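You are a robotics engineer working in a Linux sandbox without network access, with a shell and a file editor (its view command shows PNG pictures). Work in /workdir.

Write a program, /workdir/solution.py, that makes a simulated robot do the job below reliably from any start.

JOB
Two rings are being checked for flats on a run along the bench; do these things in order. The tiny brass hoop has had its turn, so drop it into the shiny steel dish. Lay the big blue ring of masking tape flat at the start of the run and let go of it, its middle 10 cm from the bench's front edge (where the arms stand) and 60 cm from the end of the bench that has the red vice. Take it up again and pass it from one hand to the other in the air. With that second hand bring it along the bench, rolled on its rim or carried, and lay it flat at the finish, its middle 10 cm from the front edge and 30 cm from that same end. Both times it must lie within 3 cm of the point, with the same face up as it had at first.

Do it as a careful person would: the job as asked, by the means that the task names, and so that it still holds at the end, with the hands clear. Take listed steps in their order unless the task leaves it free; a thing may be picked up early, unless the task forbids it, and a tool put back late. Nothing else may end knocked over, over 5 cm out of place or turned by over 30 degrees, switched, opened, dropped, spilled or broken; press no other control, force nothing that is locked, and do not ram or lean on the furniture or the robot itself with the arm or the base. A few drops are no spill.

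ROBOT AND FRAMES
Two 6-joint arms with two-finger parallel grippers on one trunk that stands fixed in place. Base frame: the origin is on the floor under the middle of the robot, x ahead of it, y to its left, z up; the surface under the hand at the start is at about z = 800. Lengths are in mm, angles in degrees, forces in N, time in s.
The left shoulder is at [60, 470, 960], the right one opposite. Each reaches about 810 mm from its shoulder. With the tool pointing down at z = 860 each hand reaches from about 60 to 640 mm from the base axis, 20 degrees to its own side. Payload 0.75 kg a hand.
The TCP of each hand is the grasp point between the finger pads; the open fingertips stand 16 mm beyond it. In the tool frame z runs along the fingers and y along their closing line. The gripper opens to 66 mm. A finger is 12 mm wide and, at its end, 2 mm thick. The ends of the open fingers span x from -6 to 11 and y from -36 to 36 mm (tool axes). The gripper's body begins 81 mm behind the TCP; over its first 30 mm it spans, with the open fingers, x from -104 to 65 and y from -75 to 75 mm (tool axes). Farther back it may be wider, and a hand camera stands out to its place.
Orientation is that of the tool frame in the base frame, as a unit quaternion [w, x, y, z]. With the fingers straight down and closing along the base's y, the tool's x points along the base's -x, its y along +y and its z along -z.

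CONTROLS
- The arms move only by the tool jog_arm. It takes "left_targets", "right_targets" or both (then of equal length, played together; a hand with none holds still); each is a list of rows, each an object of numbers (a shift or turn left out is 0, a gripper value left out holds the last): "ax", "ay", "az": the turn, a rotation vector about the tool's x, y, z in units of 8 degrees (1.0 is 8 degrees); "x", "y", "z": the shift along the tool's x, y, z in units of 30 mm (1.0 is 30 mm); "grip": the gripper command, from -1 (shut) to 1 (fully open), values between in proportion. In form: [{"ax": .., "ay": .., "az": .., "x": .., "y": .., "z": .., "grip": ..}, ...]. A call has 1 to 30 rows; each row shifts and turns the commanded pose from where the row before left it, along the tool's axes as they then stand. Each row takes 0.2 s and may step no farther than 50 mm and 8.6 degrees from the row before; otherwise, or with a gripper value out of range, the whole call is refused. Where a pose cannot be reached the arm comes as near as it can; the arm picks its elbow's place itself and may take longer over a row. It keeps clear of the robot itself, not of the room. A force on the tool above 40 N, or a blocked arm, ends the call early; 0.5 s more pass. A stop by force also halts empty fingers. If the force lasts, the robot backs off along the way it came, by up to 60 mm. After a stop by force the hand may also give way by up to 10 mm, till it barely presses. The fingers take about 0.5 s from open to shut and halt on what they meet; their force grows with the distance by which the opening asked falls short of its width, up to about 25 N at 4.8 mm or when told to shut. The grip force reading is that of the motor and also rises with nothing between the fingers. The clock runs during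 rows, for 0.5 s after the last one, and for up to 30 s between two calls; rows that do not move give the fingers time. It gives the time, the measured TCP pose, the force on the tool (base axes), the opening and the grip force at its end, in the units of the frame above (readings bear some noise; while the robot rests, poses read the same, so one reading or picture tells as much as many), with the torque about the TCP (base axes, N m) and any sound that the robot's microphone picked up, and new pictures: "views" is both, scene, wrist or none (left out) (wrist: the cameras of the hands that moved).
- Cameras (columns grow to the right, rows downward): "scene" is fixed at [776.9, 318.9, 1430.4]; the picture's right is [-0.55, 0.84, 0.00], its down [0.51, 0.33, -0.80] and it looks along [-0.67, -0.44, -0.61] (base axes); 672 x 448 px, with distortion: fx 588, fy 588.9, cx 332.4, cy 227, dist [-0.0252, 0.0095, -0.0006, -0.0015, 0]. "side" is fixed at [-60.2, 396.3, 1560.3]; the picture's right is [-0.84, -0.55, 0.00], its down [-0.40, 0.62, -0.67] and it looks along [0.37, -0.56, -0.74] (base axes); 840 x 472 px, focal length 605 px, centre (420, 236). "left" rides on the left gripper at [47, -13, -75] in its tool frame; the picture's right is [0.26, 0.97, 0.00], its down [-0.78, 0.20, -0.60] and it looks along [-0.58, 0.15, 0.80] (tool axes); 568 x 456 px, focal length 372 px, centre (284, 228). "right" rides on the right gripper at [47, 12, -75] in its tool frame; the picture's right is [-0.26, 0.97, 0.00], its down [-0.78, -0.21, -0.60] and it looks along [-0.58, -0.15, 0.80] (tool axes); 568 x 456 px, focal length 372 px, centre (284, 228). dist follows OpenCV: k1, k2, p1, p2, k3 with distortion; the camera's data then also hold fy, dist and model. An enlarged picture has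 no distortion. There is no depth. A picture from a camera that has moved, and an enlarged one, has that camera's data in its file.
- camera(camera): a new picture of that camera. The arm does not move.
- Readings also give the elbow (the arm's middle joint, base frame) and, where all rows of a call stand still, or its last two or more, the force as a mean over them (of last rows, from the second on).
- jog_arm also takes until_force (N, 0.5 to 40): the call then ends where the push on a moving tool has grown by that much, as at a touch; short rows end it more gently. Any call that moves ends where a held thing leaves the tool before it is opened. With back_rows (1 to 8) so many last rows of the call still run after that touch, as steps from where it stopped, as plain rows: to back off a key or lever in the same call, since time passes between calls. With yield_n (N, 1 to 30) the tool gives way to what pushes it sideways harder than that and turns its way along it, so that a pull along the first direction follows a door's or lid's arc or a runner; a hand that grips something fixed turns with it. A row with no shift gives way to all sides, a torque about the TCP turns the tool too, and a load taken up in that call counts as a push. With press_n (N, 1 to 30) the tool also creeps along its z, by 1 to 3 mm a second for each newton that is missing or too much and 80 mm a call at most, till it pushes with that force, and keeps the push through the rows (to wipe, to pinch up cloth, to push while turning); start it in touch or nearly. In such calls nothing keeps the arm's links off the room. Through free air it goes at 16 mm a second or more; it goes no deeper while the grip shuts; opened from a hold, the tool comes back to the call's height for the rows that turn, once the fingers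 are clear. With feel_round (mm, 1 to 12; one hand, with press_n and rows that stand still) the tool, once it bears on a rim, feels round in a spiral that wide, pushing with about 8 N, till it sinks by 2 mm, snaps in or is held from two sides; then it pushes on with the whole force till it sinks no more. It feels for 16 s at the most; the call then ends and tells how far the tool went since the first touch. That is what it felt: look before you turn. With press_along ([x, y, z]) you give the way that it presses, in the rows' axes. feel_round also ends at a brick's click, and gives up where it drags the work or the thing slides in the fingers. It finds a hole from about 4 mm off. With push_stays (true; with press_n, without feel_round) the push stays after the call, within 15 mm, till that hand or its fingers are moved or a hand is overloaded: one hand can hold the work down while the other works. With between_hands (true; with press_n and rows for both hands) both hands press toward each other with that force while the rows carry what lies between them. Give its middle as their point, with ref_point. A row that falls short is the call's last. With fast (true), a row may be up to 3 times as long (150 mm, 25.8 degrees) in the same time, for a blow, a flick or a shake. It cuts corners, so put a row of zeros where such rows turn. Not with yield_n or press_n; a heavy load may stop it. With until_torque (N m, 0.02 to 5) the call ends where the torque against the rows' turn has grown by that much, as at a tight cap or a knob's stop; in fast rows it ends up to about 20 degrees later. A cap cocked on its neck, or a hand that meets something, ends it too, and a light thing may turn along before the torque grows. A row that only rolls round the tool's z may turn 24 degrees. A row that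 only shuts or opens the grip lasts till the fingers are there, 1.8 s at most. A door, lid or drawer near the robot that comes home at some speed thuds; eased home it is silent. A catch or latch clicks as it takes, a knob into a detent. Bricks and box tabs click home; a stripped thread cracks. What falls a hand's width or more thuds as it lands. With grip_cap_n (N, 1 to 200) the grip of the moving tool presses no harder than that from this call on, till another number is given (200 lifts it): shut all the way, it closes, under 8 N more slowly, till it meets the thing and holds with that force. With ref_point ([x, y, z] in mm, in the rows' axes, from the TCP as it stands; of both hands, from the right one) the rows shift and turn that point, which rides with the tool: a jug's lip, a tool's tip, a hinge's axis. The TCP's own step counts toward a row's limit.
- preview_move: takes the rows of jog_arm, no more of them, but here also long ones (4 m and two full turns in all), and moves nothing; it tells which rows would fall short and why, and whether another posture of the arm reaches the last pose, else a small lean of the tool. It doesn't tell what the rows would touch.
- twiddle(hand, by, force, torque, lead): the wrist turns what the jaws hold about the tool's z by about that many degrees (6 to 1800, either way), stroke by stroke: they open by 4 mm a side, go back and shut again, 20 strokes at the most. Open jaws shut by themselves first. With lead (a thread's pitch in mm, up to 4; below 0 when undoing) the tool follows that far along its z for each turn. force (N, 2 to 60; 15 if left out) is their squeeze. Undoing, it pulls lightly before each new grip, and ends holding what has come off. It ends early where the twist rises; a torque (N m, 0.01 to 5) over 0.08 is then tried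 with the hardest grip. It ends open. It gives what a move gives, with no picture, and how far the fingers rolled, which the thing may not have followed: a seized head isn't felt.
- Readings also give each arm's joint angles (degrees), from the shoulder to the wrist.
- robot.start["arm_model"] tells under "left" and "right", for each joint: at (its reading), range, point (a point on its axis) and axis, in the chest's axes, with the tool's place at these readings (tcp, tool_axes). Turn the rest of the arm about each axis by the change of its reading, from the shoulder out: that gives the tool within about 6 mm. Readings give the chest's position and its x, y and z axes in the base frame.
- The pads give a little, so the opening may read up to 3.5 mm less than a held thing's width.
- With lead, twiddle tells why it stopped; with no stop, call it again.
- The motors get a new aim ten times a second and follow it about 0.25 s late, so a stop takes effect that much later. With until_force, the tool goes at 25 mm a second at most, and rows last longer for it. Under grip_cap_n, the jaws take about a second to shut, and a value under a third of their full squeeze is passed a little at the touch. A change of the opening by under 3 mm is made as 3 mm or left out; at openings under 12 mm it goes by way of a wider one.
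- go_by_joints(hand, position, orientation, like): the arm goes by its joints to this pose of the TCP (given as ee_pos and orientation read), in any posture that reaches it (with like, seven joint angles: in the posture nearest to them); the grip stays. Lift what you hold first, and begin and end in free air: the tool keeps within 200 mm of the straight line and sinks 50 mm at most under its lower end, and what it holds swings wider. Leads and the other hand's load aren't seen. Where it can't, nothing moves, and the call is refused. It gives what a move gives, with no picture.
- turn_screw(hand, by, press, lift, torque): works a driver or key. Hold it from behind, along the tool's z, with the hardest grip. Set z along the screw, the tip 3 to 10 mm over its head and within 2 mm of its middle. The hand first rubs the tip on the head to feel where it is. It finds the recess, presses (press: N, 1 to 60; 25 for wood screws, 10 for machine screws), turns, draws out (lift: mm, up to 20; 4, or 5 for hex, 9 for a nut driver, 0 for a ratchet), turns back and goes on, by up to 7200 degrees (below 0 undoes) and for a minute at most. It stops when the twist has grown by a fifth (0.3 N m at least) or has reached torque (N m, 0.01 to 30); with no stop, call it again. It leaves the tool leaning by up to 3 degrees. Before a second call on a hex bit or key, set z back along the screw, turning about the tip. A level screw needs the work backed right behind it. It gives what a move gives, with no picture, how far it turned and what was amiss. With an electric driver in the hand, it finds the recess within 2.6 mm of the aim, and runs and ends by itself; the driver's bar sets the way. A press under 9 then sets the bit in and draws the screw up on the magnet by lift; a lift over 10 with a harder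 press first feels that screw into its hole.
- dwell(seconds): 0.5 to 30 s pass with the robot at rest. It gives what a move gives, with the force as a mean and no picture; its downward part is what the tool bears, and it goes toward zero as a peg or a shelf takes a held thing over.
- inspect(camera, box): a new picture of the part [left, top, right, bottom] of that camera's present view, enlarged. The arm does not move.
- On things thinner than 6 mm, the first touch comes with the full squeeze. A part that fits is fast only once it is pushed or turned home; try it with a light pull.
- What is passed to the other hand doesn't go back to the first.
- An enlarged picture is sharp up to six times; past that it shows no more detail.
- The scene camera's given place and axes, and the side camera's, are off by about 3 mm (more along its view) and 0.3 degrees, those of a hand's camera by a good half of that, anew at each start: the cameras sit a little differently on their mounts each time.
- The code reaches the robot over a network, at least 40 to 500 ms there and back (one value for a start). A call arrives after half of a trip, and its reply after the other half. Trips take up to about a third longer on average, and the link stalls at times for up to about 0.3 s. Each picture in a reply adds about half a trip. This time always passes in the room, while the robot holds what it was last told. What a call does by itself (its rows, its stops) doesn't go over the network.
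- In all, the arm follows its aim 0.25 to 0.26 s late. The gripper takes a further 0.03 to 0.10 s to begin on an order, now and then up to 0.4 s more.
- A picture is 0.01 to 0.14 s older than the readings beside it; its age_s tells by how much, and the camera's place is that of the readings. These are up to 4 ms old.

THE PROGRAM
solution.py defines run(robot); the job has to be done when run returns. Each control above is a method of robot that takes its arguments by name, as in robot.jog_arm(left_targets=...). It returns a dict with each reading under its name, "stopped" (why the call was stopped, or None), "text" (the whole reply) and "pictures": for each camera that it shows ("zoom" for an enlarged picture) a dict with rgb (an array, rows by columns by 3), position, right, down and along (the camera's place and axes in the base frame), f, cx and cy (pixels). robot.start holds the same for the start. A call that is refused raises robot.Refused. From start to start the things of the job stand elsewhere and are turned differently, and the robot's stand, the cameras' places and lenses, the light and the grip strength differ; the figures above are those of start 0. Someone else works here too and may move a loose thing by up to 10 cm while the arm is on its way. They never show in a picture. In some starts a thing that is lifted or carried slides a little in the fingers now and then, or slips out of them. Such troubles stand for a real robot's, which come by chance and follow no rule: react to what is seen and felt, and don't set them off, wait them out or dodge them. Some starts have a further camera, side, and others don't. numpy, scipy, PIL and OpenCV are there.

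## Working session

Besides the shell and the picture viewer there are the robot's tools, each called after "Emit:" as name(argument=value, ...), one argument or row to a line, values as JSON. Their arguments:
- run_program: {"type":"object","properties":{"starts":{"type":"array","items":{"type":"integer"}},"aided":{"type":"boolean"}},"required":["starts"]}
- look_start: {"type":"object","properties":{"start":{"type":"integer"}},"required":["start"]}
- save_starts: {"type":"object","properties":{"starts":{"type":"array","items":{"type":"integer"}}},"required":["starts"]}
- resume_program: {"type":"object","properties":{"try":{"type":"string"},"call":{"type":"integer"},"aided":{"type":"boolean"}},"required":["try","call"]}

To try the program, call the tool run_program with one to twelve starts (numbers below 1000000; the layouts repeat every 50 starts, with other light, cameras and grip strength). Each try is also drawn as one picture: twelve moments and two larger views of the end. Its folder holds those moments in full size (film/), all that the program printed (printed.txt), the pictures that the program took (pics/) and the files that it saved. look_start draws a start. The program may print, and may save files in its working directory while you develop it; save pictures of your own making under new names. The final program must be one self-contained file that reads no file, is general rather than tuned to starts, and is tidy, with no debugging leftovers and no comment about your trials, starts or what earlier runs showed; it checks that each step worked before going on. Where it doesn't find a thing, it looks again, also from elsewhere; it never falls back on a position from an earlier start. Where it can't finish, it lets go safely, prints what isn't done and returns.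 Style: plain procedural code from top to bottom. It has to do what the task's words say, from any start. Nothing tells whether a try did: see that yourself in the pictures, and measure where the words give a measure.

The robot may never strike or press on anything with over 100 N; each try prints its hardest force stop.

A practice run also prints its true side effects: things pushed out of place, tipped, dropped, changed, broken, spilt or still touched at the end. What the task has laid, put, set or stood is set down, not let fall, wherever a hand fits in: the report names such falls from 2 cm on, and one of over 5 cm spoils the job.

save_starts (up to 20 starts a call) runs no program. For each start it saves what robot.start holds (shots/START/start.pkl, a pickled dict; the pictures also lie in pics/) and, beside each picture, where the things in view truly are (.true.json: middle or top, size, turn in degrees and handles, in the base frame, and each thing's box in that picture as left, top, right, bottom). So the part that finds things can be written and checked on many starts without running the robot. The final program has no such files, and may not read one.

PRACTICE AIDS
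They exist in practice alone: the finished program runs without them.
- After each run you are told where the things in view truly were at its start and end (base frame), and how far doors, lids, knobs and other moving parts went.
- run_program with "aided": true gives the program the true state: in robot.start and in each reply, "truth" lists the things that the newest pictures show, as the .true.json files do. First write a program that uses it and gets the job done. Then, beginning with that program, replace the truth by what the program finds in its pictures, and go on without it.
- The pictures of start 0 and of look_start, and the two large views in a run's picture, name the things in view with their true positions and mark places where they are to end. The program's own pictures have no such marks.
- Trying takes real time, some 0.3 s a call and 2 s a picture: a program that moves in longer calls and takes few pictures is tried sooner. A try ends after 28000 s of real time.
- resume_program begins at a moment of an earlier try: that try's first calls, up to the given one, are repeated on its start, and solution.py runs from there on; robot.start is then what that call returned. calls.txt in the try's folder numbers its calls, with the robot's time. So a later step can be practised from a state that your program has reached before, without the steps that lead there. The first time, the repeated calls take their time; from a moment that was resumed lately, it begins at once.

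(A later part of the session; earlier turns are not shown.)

Emit:
run_program(
  starts=[116,133,119,139,104,128],
  aided=true,
)

```text
start 116: the program ran to its end; ended at 440 s after 219 calls; force stops 0; side effects: none; picture: runs/033_start116/film.png
truly, at the start (base frame, mm): mast hoop middle [358.0, -140.0, 801.0], turned 48.0 degrees; parts dish top [413.0, 73.0, 810.0], turned -99.0 degrees; masking tape middle [500.0, -140.0, 812.0], turned -90.0 degrees; bench front strip top [420.0, -450.0, 800.0], turned -90.0 degrees; steel parts dish middle [413.0, 73.0, 815.0], turned -99.0 degrees; vice knob middle [596.0, 340.0, 830.0], turned to 0.0 degrees (shut 0.0, open 2160.0); pin vice middle [621.0, -309.0, 810.0], turned -22.0 degrees; marker cap middle [655.0, -223.0, 807.0], turned 156.0 degrees; glue tube cap middle [636.0, -279.0, 810.0], turned -141.0 degrees; steel rule middle [661.0, -230.0, 803.0], turned 151.0 degrees; glue tube middle [648.0, -294.0, 807.0], turned -141.0 degrees; vice jaw middle [663.0, 340.0, 844.0], slid to 0.0 (shut 0.0, open 18.0); flat marker middle [707.0, -247.0, 807.0], turned 156.0 degrees
truly, at the end (base frame, mm): mast hoop middle [416.0, 81.0, 811.0], turned 130.0 degrees; parts dish top [413.0, 73.0, 810.0], turned -99.0 degrees; masking tape middle [391.0, 196.0, 812.0], turned -104.0 degrees; bench front strip top [420.0, -450.0, 800.0], turned -90.0 degrees
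truly, parts that move: vice knob turns from 0 (shut) to 2160 (open) degrees: 0 at the start, 0 to 0 on the way, 0 at the end; vice jaw slides from 0 (shut) to 18 (open) mm: 0 at the start, 0 to 0 on the way, 0 at the end; sanding disc turns from 0 (shut) to 360 (open) degrees: 0 at the start, 0 to 0 on the way, 0 at the end
cpu 81 s

start 133: the program ran to its end; ended at 428 s after 226 calls; force stops 0; side effects: none; picture: runs/033_start133/film.png
truly, at the start (base frame, mm): parts dish top [472.0, 67.0, 810.0], turned 3.0 degrees; masking tape middle [445.0, -227.0, 812.0], turned 80.0 degrees; bench front strip top [370.0, -500.0, 800.0], turned -90.0 degrees; steel parts dish middle [472.0, 67.0, 815.0], turned 3.0 degrees; vice knob middle [546.0, 290.0, 830.0], turned to 0.0 degrees (shut 0.0, open 2160.0); vice jaw middle [613.0, 290.0, 844.0], slid to 0.0 (shut 0.0, open 18.0); marker cap middle [605.0, -274.0, 807.0], turned 156.0 degrees; pin vice middle [571.0, -359.0, 810.0], turned -22.0 degrees; glue tube cap middle [586.0, -329.0, 810.0], turned -141.0 degrees; steel rule middle [611.0, -280.0, 803.0], turned 151.0 degrees; glue tube middle [598.0, -344.0, 807.0], turned -141.0 degrees
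truly, at the end (base frame, mm): mast hoop middle [470.0, 81.0, 811.0], turned -40.0 degrees; parts dish top [491.0, 59.0, 810.0], turned 0.0 degrees; masking tape middle [344.0, 149.0, 812.0], turned 73.0 degrees; bench front strip top [370.0, -500.0, 800.0], turned -90.0 degrees
truly, parts that move: vice knob turns from 0 (shut) to 2160 (open) degrees: 0 at the start, 0 to 0 on the way, 0 at the end; vice jaw slides from 0 (shut) to 18 (open) mm: 0 at the start, 0 to 0 on the way, 0 at the end; sanding disc turns from 0 (shut) to 360 (open) degrees: 0 at the start, 0 to 0 on the way, 0 at the end; sander switch turns from -12 (shut) to 12 (open) degrees: -12 at the start, -12 to -12 on the way, -12 at the end
cpu 78 s

start 119: the program ran to its end; ended at 425 s after 230 calls; force stops 0; side effects: none; picture: runs/033_start119/film.png
truly, at the start (base frame, mm): mast hoop middle [319.0, -166.0, 801.0], turned 73.0 degrees; parts dish top [333.0, -61.0, 810.0], turned 4.0 degrees; masking tape middle [450.0, -190.0, 812.0], turned -90.0 degrees; bench front strip top [370.0, -500.0, 800.0], turned -90.0 degrees; steel parts dish middle [333.0, -61.0, 815.0], turned 4.0 degrees; pin vice middle [571.0, -359.0, 810.0], turned -22.0 degrees; glue tube cap middle [586.0, -329.0, 810.0], turned -141.0 degrees; marker cap middle [605.0, -274.0, 807.0], turned 156.0 degrees; steel rule middle [611.0, -280.0, 803.0], turned 151.0 degrees; glue tube middle [598.0, -344.0, 807.0], turned -141.0 degrees; flat marker middle [657.0, -297.0, 807.0], turned 156.0 degrees; lime strip middle [656.0, -318.0, 804.0], turned 151.0 degrees; black bottle cap middle [639.0, -375.0, 807.0], turned -90.0 degrees; paper scrap middle [645.0, -352.0, 804.0],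 its own corners [[620.0, -340.0, 803.0], [624.0, -387.0, 803.0], [684.0, -362.0, 804.0], [664.0, -331.0, 806.0]], 100% lying open; nail file middle [632.0, -401.0, 805.0], turned -12.0 degrees; narrow lime strip middle [674.0, -335.0, 804.0], turned 151.0 degrees
truly, at the end (base frame, mm): mast hoop middle [331.0, -66.0, 811.0], turned -172.0 degrees; parts dish top [331.0, -38.0, 810.0], turned 4.0 degrees; masking tape middle [342.0, 146.0, 812.0], turned -91.0 degrees; bench front strip top [370.0, -500.0, 800.0], turned -90.0 degrees
truly, parts that move: vice knob turns from 0 (shut) to 2160 (open) degrees: 0 at the start, 0 to 0 on the way, 0 at the end; vice jaw slides from 0 (shut) to 18 (open) mm: 0 at the start, 0 to 0 on the way, 0 at the end
cpu 79 s

start 139: the program ran to its end; ended at 579 s after 280 calls; force stops 0; side effects: none; picture: runs/033_start139/film.png
truly, at the start (base frame, mm): mast hoop middle [266.0, 38.0, 801.0], turned -120.0 degrees; parts dish top [277.0, -59.0, 810.0], turned -166.0 degrees; masking tape middle [383.0, -216.0, 812.0], turned -110.0 degrees; bench front strip top [320.0, -500.0, 800.0], turned -90.0 degrees; steel parts dish middle [277.0, -59.0, 815.0], turned -166.0 degrees; vice knob middle [496.0, 290.0, 830.0], turned to 0.0 degrees (shut 0.0, open 2160.0); marker cap middle [555.0, -274.0, 807.0], turned 156.0 degrees; vice jaw middle [563.0, 290.0, 844.0], slid to 0.0 (shut 0.0, open 18.0); pencil middle [625.0, -50.0, 804.0], turned -86.0 degrees; glue tube cap middle [536.0, -329.0, 810.0], turned -141.0 degrees; steel rule middle [561.0, -280.0, 803.0], turned 151.0 degrees; pin vice middle [521.0, -359.0, 810.0], turned -22.0 degrees; glue tube middle [548.0, -344.0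, 807.0], turned -141.0 degrees; flat marker middle [607.0, -297.0, 807.0], turned 156.0 degrees; lime strip middle [606.0, -318.0, 804.0], turned 151.0 degrees; paper scrap middle [595.0, -352.0, 804.0], its own corners [[570.0, -340.0, 803.0], [574.0, -387.0, 803.0], [634.0, -362.0, 804.0], [614.0, -331.0, 806.0]], 100% lying open
truly, at the end (base frame, mm): mast hoop middle [271.0, -6.0, 811.0], turned 29.0 degrees; parts dish top [270.0, -41.0, 810.0], turned -175.0 degrees; masking tape middle [293.0, 147.0, 812.0], turned -153.0 degrees; bench front strip top [320.0, -500.0, 800.0], turned -90.0 degrees
truly, parts that move: vice knob turns from 0 (shut) to 2160 (open) degrees: 0 at the start, 0 to 0 on the way, 0 at the end; vice jaw slides from 0 (shut) to 18 (open) mm: 0 at the start, 0 to 0 on the way, 0 at the end; sanding disc turns from 0 (shut) to 360 (open) degrees: 0 at the start, 0 to 0 on the way, 0 at the end; sander switch turns from -12 (shut) to 12 (open) degrees: -12 at the start, -12 to -12 on the way, -12 at the end
cpu 66 s

start 104: the program ran to its end; ended at 464 s after 247 calls; force stops 0; side effects: none; picture: runs/033_start104/film.png
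truly, at the start (base frame, mm): mast hoop middle [270.0, 68.0, 801.0], turned 130.0 degrees; parts dish top [422.0, 0.0, 810.0], turned -107.0 degrees; masking tape middle [440.0, -228.0, 812.0], turned 96.0 degrees; bench front strip top [370.0, -500.0, 800.0], turned -90.0 degrees; steel parts dish middle [422.0, 0.0, 815.0], turned -107.0 degrees; vice knob middle [546.0, 290.0, 830.0], turned to 0.0 degrees (shut 0.0, open 2160.0); marker cap middle [605.0, -274.0, 807.0], turned 156.0 degrees; pin vice middle [571.0, -359.0, 810.0], turned -22.0 degrees; glue tube cap middle [586.0, -329.0, 810.0], turned -141.0 degrees; steel rule middle [611.0, -280.0, 803.0], turned 151.0 degrees; glue tube middle [598.0, -344.0, 807.0], turned -141.0 degrees
truly, at the end (base frame, mm): mast hoop middle [447.0, -3.0, 811.0], turned 122.0 degrees; parts dish top [443.0, -11.0, 810.0], turned -101.0 degrees; masking tape middle [343.0, 148.0, 812.0], turned 61.0 degrees; bench front strip top [370.0, -500.0, 800.0], turned -90.0 degrees
truly, parts that move: vice knob turns from 0 (shut) to 2160 (open) degrees: 0 at the start, 0 to 0 on the way, 0 at the end; vice jaw slides from 0 (shut) to 18 (open) mm: 0 at the start, 0 to 0 on the way, 0 at the end; sanding disc turns from 0 (shut) to 360 (open) degrees: 0 at the start, 0 to 0 on the way, 0 at the end
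cpu 74 s

start 128: the program ran to its end; ended at 424 s after 217 calls; force stops 0; side effects: none; picture: runs/033_start128/film.png
truly, at the start (base frame, mm): mast hoop middle [251.0, -12.0, 801.0], turned -90.0 degrees; parts dish top [417.0, -31.0, 810.0], turned -175.0 degrees; masking tape middle [400.0, -240.0, 812.0], turned -90.0 degrees; bench front strip top [320.0, -550.0, 800.0], turned -90.0 degrees; steel parts dish middle [417.0, -31.0, 815.0], turned -175.0 degrees; pin vice middle [521.0, -409.0, 810.0], turned -22.0 degrees; glue tube cap middle [536.0, -379.0, 810.0], turned -141.0 degrees; marker cap middle [555.0, -323.0, 807.0], turned 156.0 degrees; glue tube middle [548.0, -394.0, 807.0], turned -141.0 degrees; steel rule middle [561.0, -330.0, 803.0], turned 151.0 degrees; black bottle cap middle [589.0, -425.0, 807.0], turned -90.0 degrees; paper scrap middle [595.0, -402.0, 804.0], its own corners [[570.0, -390.0, 803.0], [574.0, -437.0, 803.0], [634.0, -412.0, 804.0], [615.0, -381.0, 806.0]], 100% lying open; lime strip middle [606.0, -368.0, 804.0], turned 151.0 degrees; flat marker middle [607.0, -347.0, 807.0], turned 156.0 degrees; nail file middle [582.0, -451.0, 805.0], turned -12.0 degrees; narrow lime strip middle [624.0, -385.0, 804.0], turned 151.0 degrees
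truly, at the end (base frame, mm): mast hoop middle [385.0, -33.0, 811.0], turned -53.0 degrees; parts dish top [417.0, -31.0, 810.0], turned -175.0 degrees; masking tape middle [292.0, 98.0, 812.0], turned -130.0 degrees; bench front strip top [320.0, -550.0, 800.0], turned -90.0 degrees
truly, parts that move: vice knob turns from 0 (shut) to 2160 (open) degrees: 0 at the start, 0 to 0 on the way, 0 at the end; vice jaw slides from 0 (shut) to 18 (open) mm: 0 at the start, 0 to 0 on the way, 0 at the end; sanding disc turns from 0 (shut) to 360 (open) degrees: 0 at the start, 0 to 0 on the way, 0 at the end
cpu 64 s
```

```bash
cd /workdir && for r in runs/033_*; do echo $r; grep -E "INJECT|pinch|topple|shove|lies|Stopped|last check" $r/dbg.txt | sed 's/array//g;s/np.float64//' | cut -c1-48 | tr '\n' ';'; echo; done
```

```text
runs/033_start104
 40 pinch left 0 0 1.09; 55 INJECT drop 60.33 [372.5  33.1 858. ]; 79 shove [380.1  29.  800. ] ('left', ([ 30.7, ; 96 pinch left -30 0 1.53;107 INJECT drop 27.08 [424.2   6.7 858. ];162 lies 1.54 [0. 0. 1.];237 lies 2.02 [0. 0. 1.];246 lies 2.13 [0. 0. 1.];246 Done: the last check.;
runs/033_start116
 38 pinch right 0 0 2.05; 51 INJECT drop 63.63 [392.9  11.3 858. ]; 72 pinch left 60 0 2.72; 85 INJECT drop 39.64 [399.6  34.  858. ];132 lies 0.84 [0. 0. 1.];209 lies 2.19 [0. 0. 1.];218 lies 2.49 [0. 0. 1.];218 Done: the last check.;
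runs/033_start119
 39 pinch right 0 0 0.02; 53 INJECT drop 67.55 [ 343.3 -125.8  858. ]; 72 shove [ 339.4 -111.1  800. ] ('right', ([-3.; 85 pinch right -75 0 0.29; 96 INJECT drop 39.58 [327.5 -74.7 858. ];144 lies 0.23 [0. 0. 1.];220 lies 2.48 [0. 0. 1.];229 lies 2.59 [0. 0. 1.];229 Done: the last check.;
runs/033_start128
 38 pinch right 0 0 0.89; 54 INJECT drop 69.86 [343.7 -26.9 858. ]; 75 pinch right 0 0 4.2; 93 INJECT drop 21.68 [395.3 -44.  858. ];134 lies 1.8 [0. 0. 1.];206 lies 1.34 [0. 0. 1.];216 lies 1.01 [0. 0. 1.];216 Done: the last check.;
runs/033_start133
 38 pinch left 0 0 1.04; 49 INJECT drop 60.46 [411.1  76.7 858. ]; 67 shove [420.3  79.7 800. ] ('left', ([36.8, -; 80 pinch left -30 0 1.98; 93 INJECT drop 39.02 [463.5  87.5 858. ];143 lies 0.93 [0. 0. 1.];216 lies 2.77 [0. 0. 1.];225 lies 2.95 [0. 0. 1.];225 Done: the last check.;
runs/033_start139
 38 pinch right -60 0 0.44; 61 topple 0.0 0.0 [219.1  -7.1 800. ] 0; 64 pinch left 0 0 1.01; 79 INJECT drop 60.04 [272.7   1.2 858. ];100 shove [276.2  -7.3 800. ] ('right', ([  0., ;114 pinch right 90 0 0.42;123 INJECT drop 21.84 [283.1 -61.4 858. ];200 lies 1.67 [0. 0. 1.];270 lies 2.15 [0. 0. 1.];279 lies 2.48 [0. 0. 1.];279 Done: the last check.;
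```

```bash
cd /workdir && cat dev/final.py && python dev/final.py && cp solution.py dev/final_v3.py && wc solution.py
```

```text
import glob,re
text=''.join(open(f).read().strip('\n')+'\n\n\n' for f in sorted(glob.glob('/workdir/src/*.py'))).rstrip('\n')+'\n'
text=''.join(l for l in text.splitlines(True) if not re.match(r"\s*print\('",l))
open('/workdir/solution.py','w').write(text)
compile(text,'solution.py','exec')
for i,l in enumerate(text.split('\n'),1):
    if len(l)>120: print(i,len(l),l)
print(text.count('\n'),'lines;',re.findall(r'print\(.{12}',text))
1495 lines; ['print(f"Done: {to_', 'print(f"Stopped be']
 1495  8879 68597 solution.py
```

```bash
cd /workdir && sed -n 1,520p solution.py
```

```text
"""Drop the brass hoop into the steel dish, then take the roll of tape along its run.

Lengths are in mm and angles in degrees, in the robot's base frame.  A pose is a pair
(point, rotation matrix); poses of a hand are those of the true hand, not of its reading.
"""
from contextlib import suppress
from itertools import product
from types import SimpleNamespace

import cv2
import numpy as np
from scipy.optimize import least_squares

BENCH_Z = 800.0
UP = np.array([0.0, 0.0, 1.0])
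DOWN = np.diag([-1.0, 1.0, -1.0])
JOINTS = [0, 1, 3, 4, 5, 6]
SIDES = {"left": 1, "right": -1}

# The job: the two points, and how far beside one the roll may be aimed to spare the dish.
FROM_FRONT, START_FROM_END, FINISH_FROM_END, LEEWAY = 100.0, 600.0, 300.0, 15.0

# The things.
ROLL_OUTER, ROLL_BLUE, ROLL_INNER, ROLL_HEIGHT = 55.8, 41.0, 38.0, 25.0
DISH_RADIUS, DISH_FLOOR, DISH_HEIGHT = 51.5, 10.0, 29.0
HOOP_RADIUS, HOOP_HEIGHT = 6.0, 2.0
ROLL_TO_DISH = ROLL_OUTER + DISH_RADIUS + 6

# The bench is clear this far back from its front edge; the robot's own platform ends at this x.
CLEAR_DEPTH, PLATFORM_X = 270.0, 165.0

# In the tool's frame: the middle of the fingertips, and the point that is set on the roll's wall.
TIP, PINCH = np.array([2.5, 0.0, 16.7]), np.array([2.5, 0.0, 6.0])

# The openings on the way to a thing, and the way back from a grip.
HOOP_OPENING, ROLL_OPENING, BACK_OFF = 30.0, 44.0, 55.0

# The heights at which things are carried over the bare bench, and over the dish.
CARRY_HEIGHT, OVER_DISH = 42.0, 60.0

# How far both hands lean apart while the roll passes between them.
PASSING_LEAN = 35.0

# The part of the bench's plane that is mapped, at 1 mm a pixel.
MAP_X, MAP_Y = np.arange(150.0, 700.0), np.arange(-480.0, 520.0)

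# Where the left hand looks at the bench to calibrate, as (x, y, height, heading, lean); the right one mirrors it.
CALIBRATION_POSES = [(270, 170, 200, -35, 0), (300, 100, 120, -50, 0), (300, 60, 140, 0, 15),
                     (310, 130, 160, 90, 35), (420, 300, 160, 0, 0)]

# How far the command has to lead each joint against its friction, going down and going up.
USUAL_LEAD = np.array([[-0.15, -1.25, -0.5, -0.3, -0.3, -0.15], [0.15, 0.65, 0.3, 0.15, 0.2, 0.2]])

# How far off the readings may be.  An arm: six joints, its foot, its hand.
ARM_SPREAD = np.array([0.8, 0.4, 0.4, 3.0, 3.0, 3.0, 8.0, 8.0, 6.0, 0.7, 0.7, 1.0])
CAMERA_SPREAD = np.array([3.0, 3.0, 3.0, 0.25, 0.25, 0.25])


class Failed(Exception):
    """A step of the job could not be done."""


# ---------------------------------------------------------------- geometry

def turn(vector):
    """The rotation matrix of a rotation vector."""
    return cv2.Rodrigues(np.radians(np.asarray(vector, float)))[0]


def turn_of(matrix):
    """The rotation vector of a rotation matrix."""
    return np.degrees(cv2.Rodrigues(np.ascontiguousarray(matrix))[0].ravel())


def length(vector):
    return np.linalg.norm(vector, axis=-1)


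def unit(vector):
    return vector / np.maximum(length(vector), 1e-9)[..., None]


def level(angle):
    """Level unit vectors at these angles from the base's x."""
    angle = np.radians(angle)
    return np.stack([np.cos(angle), np.sin(angle), 0 * angle], -1)


def azimuth_of(vector):
    """The angle of a vector from the base's x, seen from above."""
    return np.degrees(np.arctan2(vector[1], vector[0]))


def above(point, height):
    """The point at this height over the bench."""
    return np.array([point[0], point[1], BENCH_Z + height])


def tipped(axis):
    """The smallest rotation that takes the upright to this axis."""
    normal = np.cross(UP, axis)
    return turn(unit(normal) * np.degrees(np.arctan2(length(normal), axis[2])))


def facing(heading, lean=0.0):
    """A hand that points down, looks along the heading and leans its body that way."""
    return turn(UP * heading) @ DOWN @ turn([0, lean, 0])


def heading_of(arm, rotation):
    """The heading of a hand, wound into the range that this arm's wrist allows."""
    upright = tipped(-rotation[:, 2]).T @ rotation
    middle = -40 * arm.sign
    return (azimuth_of(-upright[:, 0]) - middle + 180) % 360 - 180 + middle


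# ---------------------------------------------------------------- the arms

def make_arm(start, name):
    model = start["arm_model"][name]
    chest, axes = np.array(start["chest position"]), np.array(start["chest axes"])
    left, _, right = np.linalg.svd(np.array(model["tool_axes"]) @ axes)
    arm = SimpleNamespace(
        name=name, sign=SIDES[name], parked=False,
        zero=np.array(model["at"])[JOINTS],
        limits=np.array(model["range"])[JOINTS],
        points=np.array(model["point"])[JOINTS] @ axes + chest,
        axes=unit(np.array(model["axis"])[JOINTS] @ axes),
        tcp=np.array(model["tcp"]) @ axes + chest,
        tool=(left @ right).T, lead=USUAL_LEAD,
        # Errors of the readings: six joints, the arm's foot, the hand; and the camera on the hand.
        error=np.zeros(12), mount=np.zeros(3))
    arm.joints = arm.zero
    arm.aim = chain(arm, arm.zero)[:2]
    return arm


def chain(arm, joints):
    """The tool's pose at these joint angles, and its Jacobian."""
    rotation, shift = np.eye(3), np.zeros(3)
    points, axes = np.empty((6, 3)), np.empty((6, 3))
    for k in range(6):
        points[k], axes[k] = rotation @ arm.points[k] + shift, rotation @ arm.axes[k]
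        rotation = rotation @ turn(arm.axes[k] * (joints[k] - arm.zero[k]))
        shift = points[k] - rotation @ arm.points[k]
    tcp = rotation @ arm.tcp + shift
    return tcp, rotation @ arm.tool, np.hstack([np.radians(np.cross(axes, tcp - points)), axes]).T


def solve(arm, point, rotation, joints):
    """The joint angles of a pose of the chain, sought from the given ones, or None."""
    for _ in range(30):
        tcp, tool, jacobian = chain(arm, joints)
        miss = np.r_[point - tcp, turn_of(rotation @ tool.T)]
        if np.abs(miss).max() < 0.02:
            return joints
        step = np.linalg.solve(jacobian.T @ jacobian + 1e-4 * np.eye(6), jacobian.T @ miss)
        joints = joints + step * min(1.0, 20.0 / np.abs(step).max())
    return None


def hand_pose(arm):
    """Where the hand truly is."""
    tcp, tool, _ = chain(arm, arm.joints + arm.error[:6])
    return tcp + arm.error[6:9] + tool @ arm.error[9:], tool


def readings_for(arm, point, rotation, near):
    """The joint readings at which the hand truly has this pose, or None."""
    tcp = point - arm.error[6:9] - rotation @ arm.error[9:]
    joints = solve(arm, tcp, rotation, near + arm.error[:6])
    return None if joints is None else joints - arm.error[:6]


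def is_at(arm, point):
    return length(hand_pose(arm)[0] - point) < 10


def take_readings(job, reply):
    for arm in job.arms.values():
        w, *vector = reply[arm.name + "_orientation"]
        rotation = turn(unit(np.array(vector)) * 2 * np.degrees(np.arctan2(length(vector), w)))
        joints = np.array(reply[arm.name + "_joint angles"])[JOINTS]
        finer = solve(arm, np.array(reply[arm.name + "_ee_pos"]), rotation, joints)
        arm.joints = finer if finer is not None and np.abs(finer - joints).max() < 0.6 else joints
        arm.opening = reply[arm.name + "_opening"]


def jog(job, arm, rows, **options):
    """Play rows on one arm; False if the robot ended them early."""
    for first in range(0, len(rows), 30):
        reply = job.robot.jog_arm(**{arm.name + "_targets": rows[first:first + 30]}, **options)
        take_readings(job, reply)
        if reply["stopped"] or "out of reach" in reply["text"]:
            # A stop sets the commands of both arms to their measured poses.
            for each in job.arms.values() if reply["stopped"] else [arm]:
                each.aim = chain(each, each.joints)[:2]
            return False
    return True


def joint_path(arm, point, rotation, pace):
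    """Joint readings, one a row, along a straight and eased way to the pose, or None."""
    here, now = hand_pose(arm)
    tilts = [turn_of(tipped(-matrix[:, 2])) for matrix in (now, rotation)]
    headings = [heading_of(arm, matrix) for matrix in (now, rotation)]
    swing = np.hypot(length(tilts[1] - tilts[0]), headings[1] - headings[0])
    count = int(np.pi / 2 * max(length(point - here), 4.0 * swing) / pace) + 2
    path = [arm.joints]
    for part in (1 - np.cos(np.pi * np.arange(1, count + 1) / count)) / 2:
        between = turn(tilts[0] + part * (tilts[1] - tilts[0])) @ facing(np.interp(part, [0, 1], headings))
        path.append(readings_for(arm, here + part * (point - here), between, path[-1]))
        if path[-1] is None:
            return None


def move(job, arm, point, rotation, pace=24.0, free=True):
    """Move the hand straight to a pose, leading each joint by its friction.

    In free air, what a joint still lacks at the end is added to its lead; far away, half of that holds.
    """
    path = joint_path(arm, point, rotation, pace)
    if path is None:
        raise Failed(f"the {arm.name} hand cannot reach {np.round(point)}")
    if length(point - hand_pose(arm)[0]) > 90:
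        arm.lead = (arm.lead + USUAL_LEAD) / 2
    arm.parked, rows = False, []
    for before, joints in zip(path, path[1:]):
        rising = np.clip(0.5 + (joints - before) / (0.2 / len(path)), 0, 1)
        aim = chain(arm, joints + (1 - rising) * arm.lead[0] + rising * arm.lead[1])[:2]
        shift = arm.aim[1].T @ (aim[0] - arm.aim[0]) / 30
        swing = turn_of(arm.aim[1].T @ aim[1]) / 8
        parts = int(max(length(shift) / 1.5, length(swing))) + 1
        for k in range(parts):
            step = np.r_[turn(swing * 8 * k / parts).T @ shift, swing] / parts
            rows.append(dict(zip(("x", "y", "z", "ax", "ay", "az"), step.tolist())))
        arm.aim = aim
    done = jog(job, arm, rows + [{}, {}])
    if done and free:
        lacking = np.clip(path[-1] - arm.joints, -1.0, 1.0)
        arm.lead = np.clip(arm.lead + lacking * np.clip([1.5 - 1.5 * rising, 1.5 * rising], 0, 1), -3.5, 3.5)
        arm.lead = np.sort(arm.lead, axis=0)
    return done


def settle(job, arm, point, rotation, within=1.2, pace=24.0):
    """Move to a pose in free air and correct until the hand is there; False if a move was stopped."""
    for _ in range(5):
        if not move(job, arm, point, rotation, pace):
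            return False
        here, now = hand_pose(arm)
        if length(point - here) < within and length(turn_of(rotation @ now.T)) < 0.6 * within:
            break
    return True


def close_in(job, arm, point, rotation, within=1.5):
    """Move slowly to a pose among the things; False if something is in the way."""
    if not move(job, arm, point, rotation, 12.0, free=False):
        return False
    miss = length(point - hand_pose(arm)[0])
    return miss < within or (miss < 7 and settle(job, arm, point, rotation, within))


def set_opening(job, arm, opening, force=200.0):
    """Open the fingers to this width; at 0 they shut, with this force at the most."""
    if opening == 0 or abs(arm.opening - opening) > 2:
        jog(job, arm, [{"grip": opening / 33.0 - 1}, {}, {}, {}], grip_cap_n=force)


def ease(job, arm, distance):
    """Press less on the bench: raise the command by this much, and give the fingers time."""
    arm.aim = (arm.aim[0] + distance * UP, arm.aim[1])
    jog(job, arm, [dict(zip("xyz", (distance * arm.aim[1][2] / 30).tolist())), {}, {}])


def back_off(job, arm):
    """Draw the hand back along its fingers."""
    here, now = hand_pose(arm)
    move(job, arm, here - BACK_OFF * now[:, 2], now, 16.0, free=False)


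def park(job, arm):
    """Take the hand high up on its own side, out of the way of the other arm and of the cameras."""
    if not arm.parked:
        go(job, arm, above((250.0, 440.0 * arm.sign), 400.0), facing(-20 * arm.sign, -30), 20.0)
        arm.parked = True


def go(job, arm, point, rotation, within=2.0):
    """Take the hand through free air to a pose: first clear of the things, and nearer to its shoulder if need be."""
    for _ in range(3):
        if hand_pose(arm)[0][2] < BENCH_Z + 55:
            back_off(job, arm)
    if joint_path(arm, point, rotation, 24.0) is None:
        azimuth = azimuth_of((hand_pose(arm)[0] + point) / 2 - arm.points[1])
        move(job, arm, above(arm.points[1] + 430 * level(azimuth), 150), facing(azimuth))
    return settle(job, arm, point, rotation, within)


def travel(job, arm, point, rotation, within=2.0):
    """Take one hand to a pose over the bench, with the other out of its way."""
    park(job, job.arms["left" if arm.name == "right" else "right"])
    return go(job, arm, point, rotation, within)


# ---------------------------------------------------------------- pictures

def make_view(job, camera, picture):
    """A picture with its camera's reported place; a hand's is kept in the tool's frame."""
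    left, _, right = np.linalg.svd([picture["right"], picture["down"], picture["along"]])
    view = SimpleNamespace(camera=camera, rgb=picture["rgb"].astype(np.float32), f=picture["f"],
                           centre=np.array([picture["cx"], picture["cy"]]) - 0.5,
                           origin=np.array(picture["position"], float), axes=left @ right)
    if camera in SIDES:
        view.joints = job.arms[camera].joints
        tcp, tool, _ = chain(job.arms[camera], view.joints)
        view.origin, view.axes = tool.T @ (view.origin - tcp), view.axes @ tool
    return view


def camera_pose(job, view):
    """Where the camera of a view truly was: its place, and its axes as rows."""
    if view.camera not in SIDES:
        error = job.camera_errors[view.camera]
        return view.origin + error[:3], view.axes @ turn(error[3:]).T
    arm = job.arms[view.camera]
    tcp, tool, _ = chain(arm, view.joints + arm.error[:6])
    return tcp + arm.error[6:9] + tool @ (view.origin + arm.error[9:] + arm.mount), view.axes @ tool.T


def project(job, view, points):
    origin, axes = camera_pose(job, view)
    local = (points - origin) @ axes.T
    return view.centre + view.f * local[..., :2] / np.maximum(local[..., 2:], 1e-3)


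def on_plane(job, view, pixels, height=0.0):
    """The points at this height over the bench that the pixels show."""
    origin, axes = camera_pose(job, view)
    rays = (pixels - view.centre) / view.f @ axes[:2] + axes[2]
    return origin + rays * (BENCH_Z + height - origin[2]) / rays[..., 2:]


def flatten(job, view, xs, ys, height=0.0):
    """The view from straight above, on a grid of rows xs and columns ys; nan where not seen."""
    origin, axes = camera_pose(job, view)
    step = xs[1] - xs[0]
    corner = above((xs[0], ys[0]), height) - origin
    lens = np.array([[view.f, 0, view.centre[0]], [0, view.f, view.centre[1]], [0, 0, 1]])
    warp = lens @ axes @ np.array([[0, step, 0], [step, 0, 0], corner]).T
    flat = cv2.warpPerspective(view.rgb, warp, (len(ys), len(xs)), borderValue=(np.nan,) * 3,
                               flags=cv2.INTER_LINEAR | cv2.WARP_INVERSE_MAP)
    flat[warp[2, 0] * np.arange(len(ys)) + warp[2, 1] * np.arange(len(xs))[:, None] + warp[2, 2] < 1] = np.nan
    return flat


def enlarge(job, camera, box):
    reply = job.robot.inspect(camera=camera, box=[int(edge) for edge in box])
    return make_view(job, camera, reply["pictures"]["zoom"])


def look(job, camera, point=None, radius=0.0):
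    """A new view, enlarged on a ball round the point if one is given; None if that is out of sight."""
    whole = job.first_views[camera]
    size = np.array(whole.rgb.shape[1::-1])
    if point is None:
        return enlarge(job, camera, [0, 0, *size])
    origin, axes = camera_pose(job, whole)
    middle = project(job, whole, point)
    span = max(whole.f * radius * length(point - origin) / max((point - origin) @ axes[2], 1) ** 2, size[1] / 12)
    low, high = np.maximum(middle - span, 0), np.minimum(middle + span, size)
    return enlarge(job, camera, [*low, *high]) if (high - low).min() > min(span, size[1] / 2) else None


def glance(job, point, radius):
    """Views of a place from the fixed cameras and from the hands that are at work."""
    cameras = [*job.camera_errors, *(arm.name for arm in job.arms.values() if not arm.parked)]
    views = [look(job, camera) if camera in SIDES else look(job, camera, point, radius) for camera in cameras]
    return [view for view in views if view is not None]


def survey(job, camera):
    """Enlarged views of all that a fixed camera sees of the front of the bench."""
    whole = job.first_views[camera]
    size = np.array(whole.rgb.shape[1::-1])
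    front = np.array([above((x, y), 0) for x in range(190, 580, 20) for y in range(-380, 400, 20)])
    pixels = project(job, whole, front)
    boxes = [(size * 0.32 * [i, j], size * (0.32 * np.array([i, j]) + 0.36)) for i in range(3) for j in range(3)]
    return [enlarge(job, camera, [*low, *high]) for low, high in boxes
            if ((pixels > low) & (pixels < high)).all(1).sum() > 15]


def join(job, views):
    """One view of the bench from above, put together from views of one fixed camera."""
    rgb = np.full((len(MAP_X), len(MAP_Y), 3), np.nan, np.float32)
    for view in views:
        rgb = np.where(np.isnan(rgb), flatten(job, softened(view), MAP_X, MAP_Y), rgb)
    origin, axes = camera_pose(job, views[0])
    return SimpleNamespace(camera=views[0].camera, rgb=rgb, f=origin[2] - BENCH_Z,
                           centre=np.array([origin[1] - MAP_Y[0], origin[0] - MAP_X[0]]), origin=views[0].origin,
                           axes=np.array([[0, 1, 0], [1, 0, 0], [0, 0, -1]]) @ axes.T @ views[0].axes)


def blur(image, sigma):
    return cv2.GaussianBlur(image, (0, 0), sigma)


def softened(view):
    return SimpleNamespace(**{**vars(view), "rgb": blur(view.rgb, 0.7)})


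def is_wood(rgb):
    red, green, blue = np.moveaxis(rgb, -1, 0)
    return (red > 70) & (red > 1.2 * blue) & (green > 0.6 * red) & (green < 0.94 * red)


# ---------------------------------------------------------------- calibration by the wood's grain

def grain(job, view):
    """The grain of the bench as a view shows it on the map, and where it shows bare wood.

    The first channel holds the streaks, the second what is left without them: that tells
    the place along the streaks.
    """
    flat = np.nan_to_num(flatten(job, view, MAP_X, MAP_Y))
    wood = cv2.erode(is_wood(blur(flat, 1.0)).astype(np.float32), np.ones((5, 5)))
    shade = np.log(flat.sum(-1) + 30) * wood
    streaks = (blur(shade, 0.8) / (blur(wood, 0.8) + 1e-6) - blur(shade, 4) / (blur(wood, 4) + 1e-6)) * wood
    specks = (streaks - cv2.blur(streaks, (21, 1)) / (cv2.blur(wood, (21, 1)) + 1e-3)) * wood
    channels = [part / (np.sqrt(blur(part * part, 6) / (blur(wood, 6) + 1e-3)) + 0.001) for part in (streaks, specks)]
    return np.dstack(channels), cv2.blur(wood, (41, 41)) * wood > 0.6


def match(job, view, sheet, reach):
    """A link between a view and a fixed camera's sheet: pairs of pixels that show the same grain."""
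    (features, bare), (sheet_features, sheet_bare) = grain(job, view), grain(job, sheet)
    origin = camera_pose(job, view)[0]
    padded = np.pad(sheet_features, ((reach[0],) * 2, (reach[1],) * 2, (0, 0)))
    pitch = 14 if view.camera in SIDES else 24
    pairs = []
    for row, column in np.argwhere((bare & sheet_bare)[20:-20:pitch, 20:-20:pitch]) * pitch:
        place = above((MAP_X[row + 20], MAP_Y[column + 20]), 0)
        if view.camera in SIDES and length(place - origin) > 2 * (origin[2] - BENCH_Z):
            continue
        score = cv2.matchTemplate(padded[row:row + 41 + 2 * reach[0], column:column + 41 + 2 * reach[1]],
                                  features[row:row + 41, column:column + 41], cv2.TM_CCORR_NORMED)
        pairs.append([place, place + np.r_[peak_of(score) - reach, 0]])
    pairs = np.reshape(pairs, (-1, 2, 3))
    return SimpleNamespace(view=view, sheet=sheet, here=project(job, view, pairs[:, 0]),
                           there=project(job, sheet, pairs[:, 1]))


def peak_of(score):
    """The place of a table's highest value, to a fraction of a cell."""
    row, column = np.unravel_index(np.argmax(score), score.shape)
    place = np.array([row, column], float)
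    for k, line in enumerate((score[max(row - 1, 0):row + 2, column], score[row, max(column - 1, 0):column + 2])):
        if len(line) == 3:
            place[k] += 0.5 * (line[0] - line[2]) / (line[0] - 2 * line[1] + line[2] - 1e-9)
    return place


def misfit(job, link):
    return (on_plane(job, link.view, link.here) - on_plane(job, link.sheet, link.there))[:, :2]


def errors_of(job, cameras):
    return [job.arms[name].error if name in SIDES else job.camera_errors[name] for name in cameras]


def adjust(job, links, cameras, scales):
    """Fit the errors of the named cameras and arms so that linked pixels meet on the bench."""
    errors = errors_of(job, cameras)
    spreads = np.concatenate([ARM_SPREAD if name in SIDES else CAMERA_SPREAD for name in cameras])

    def residuals(values, scale):
        for error, part in zip(errors, np.split(values * spreads, np.cumsum([len(e) for e in errors]))):
            error[:] = part
        gaps = np.concatenate([misfit(job, link) * [1.0, 0.5] for link in links]).ravel()
        return np.r_[np.sign(gaps) * np.sqrt(np.log1p((gaps / scale) ** 2)) * 0.3, values]

    values = np.concatenate(errors) / spreads
    for scale in scales:
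        values = least_squares(residuals, values, args=(scale,), max_nfev=15, ftol=1e-4).x
    residuals(values, 1.0)


def agrees(job, link):
    return np.sum(length(misfit(job, link)) < 1.5) > max(30, 0.4 * len(link.here))


def register(job, view, sheets, nudges=(0.0,)):
    """Link a view with the sheets that it agrees with; False if there is none.

    The search begins from the errors of its camera as they stand, changed by each nudge in turn.
    A hand is fitted to the sheets; two fixed cameras are fitted to each other.
    """
    cameras = [view.camera] if view.camera in SIDES else [view.camera, *(sheet.camera for sheet in sheets)]
    errors = errors_of(job, cameras)
    before = [error.copy() for error in errors]
    known = [link for link in job.links if link.view.camera == view.camera]
    for nudge in nudges:
        errors[0] += nudge
        for reach, scales in (((30, 30), (8, 3, 1)), ((10, 30), (2, 0.7)), ((8, 12), (0.7, 0.4))):
            links = [match(job, view, sheet, reach) for sheet in sheets]
            adjust(job, known + links, cameras, scales)
        links = [link for link in links if agrees(job, link)]
        if links:
            job.links += links
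            adjust(job, job.links, [*job.camera_errors, *SIDES], (0.4,))
            return True
        for error, values in zip(errors, before):
            error[:] = values
    return False


# ---------------------------------------------------------------- finding things in pictures
```

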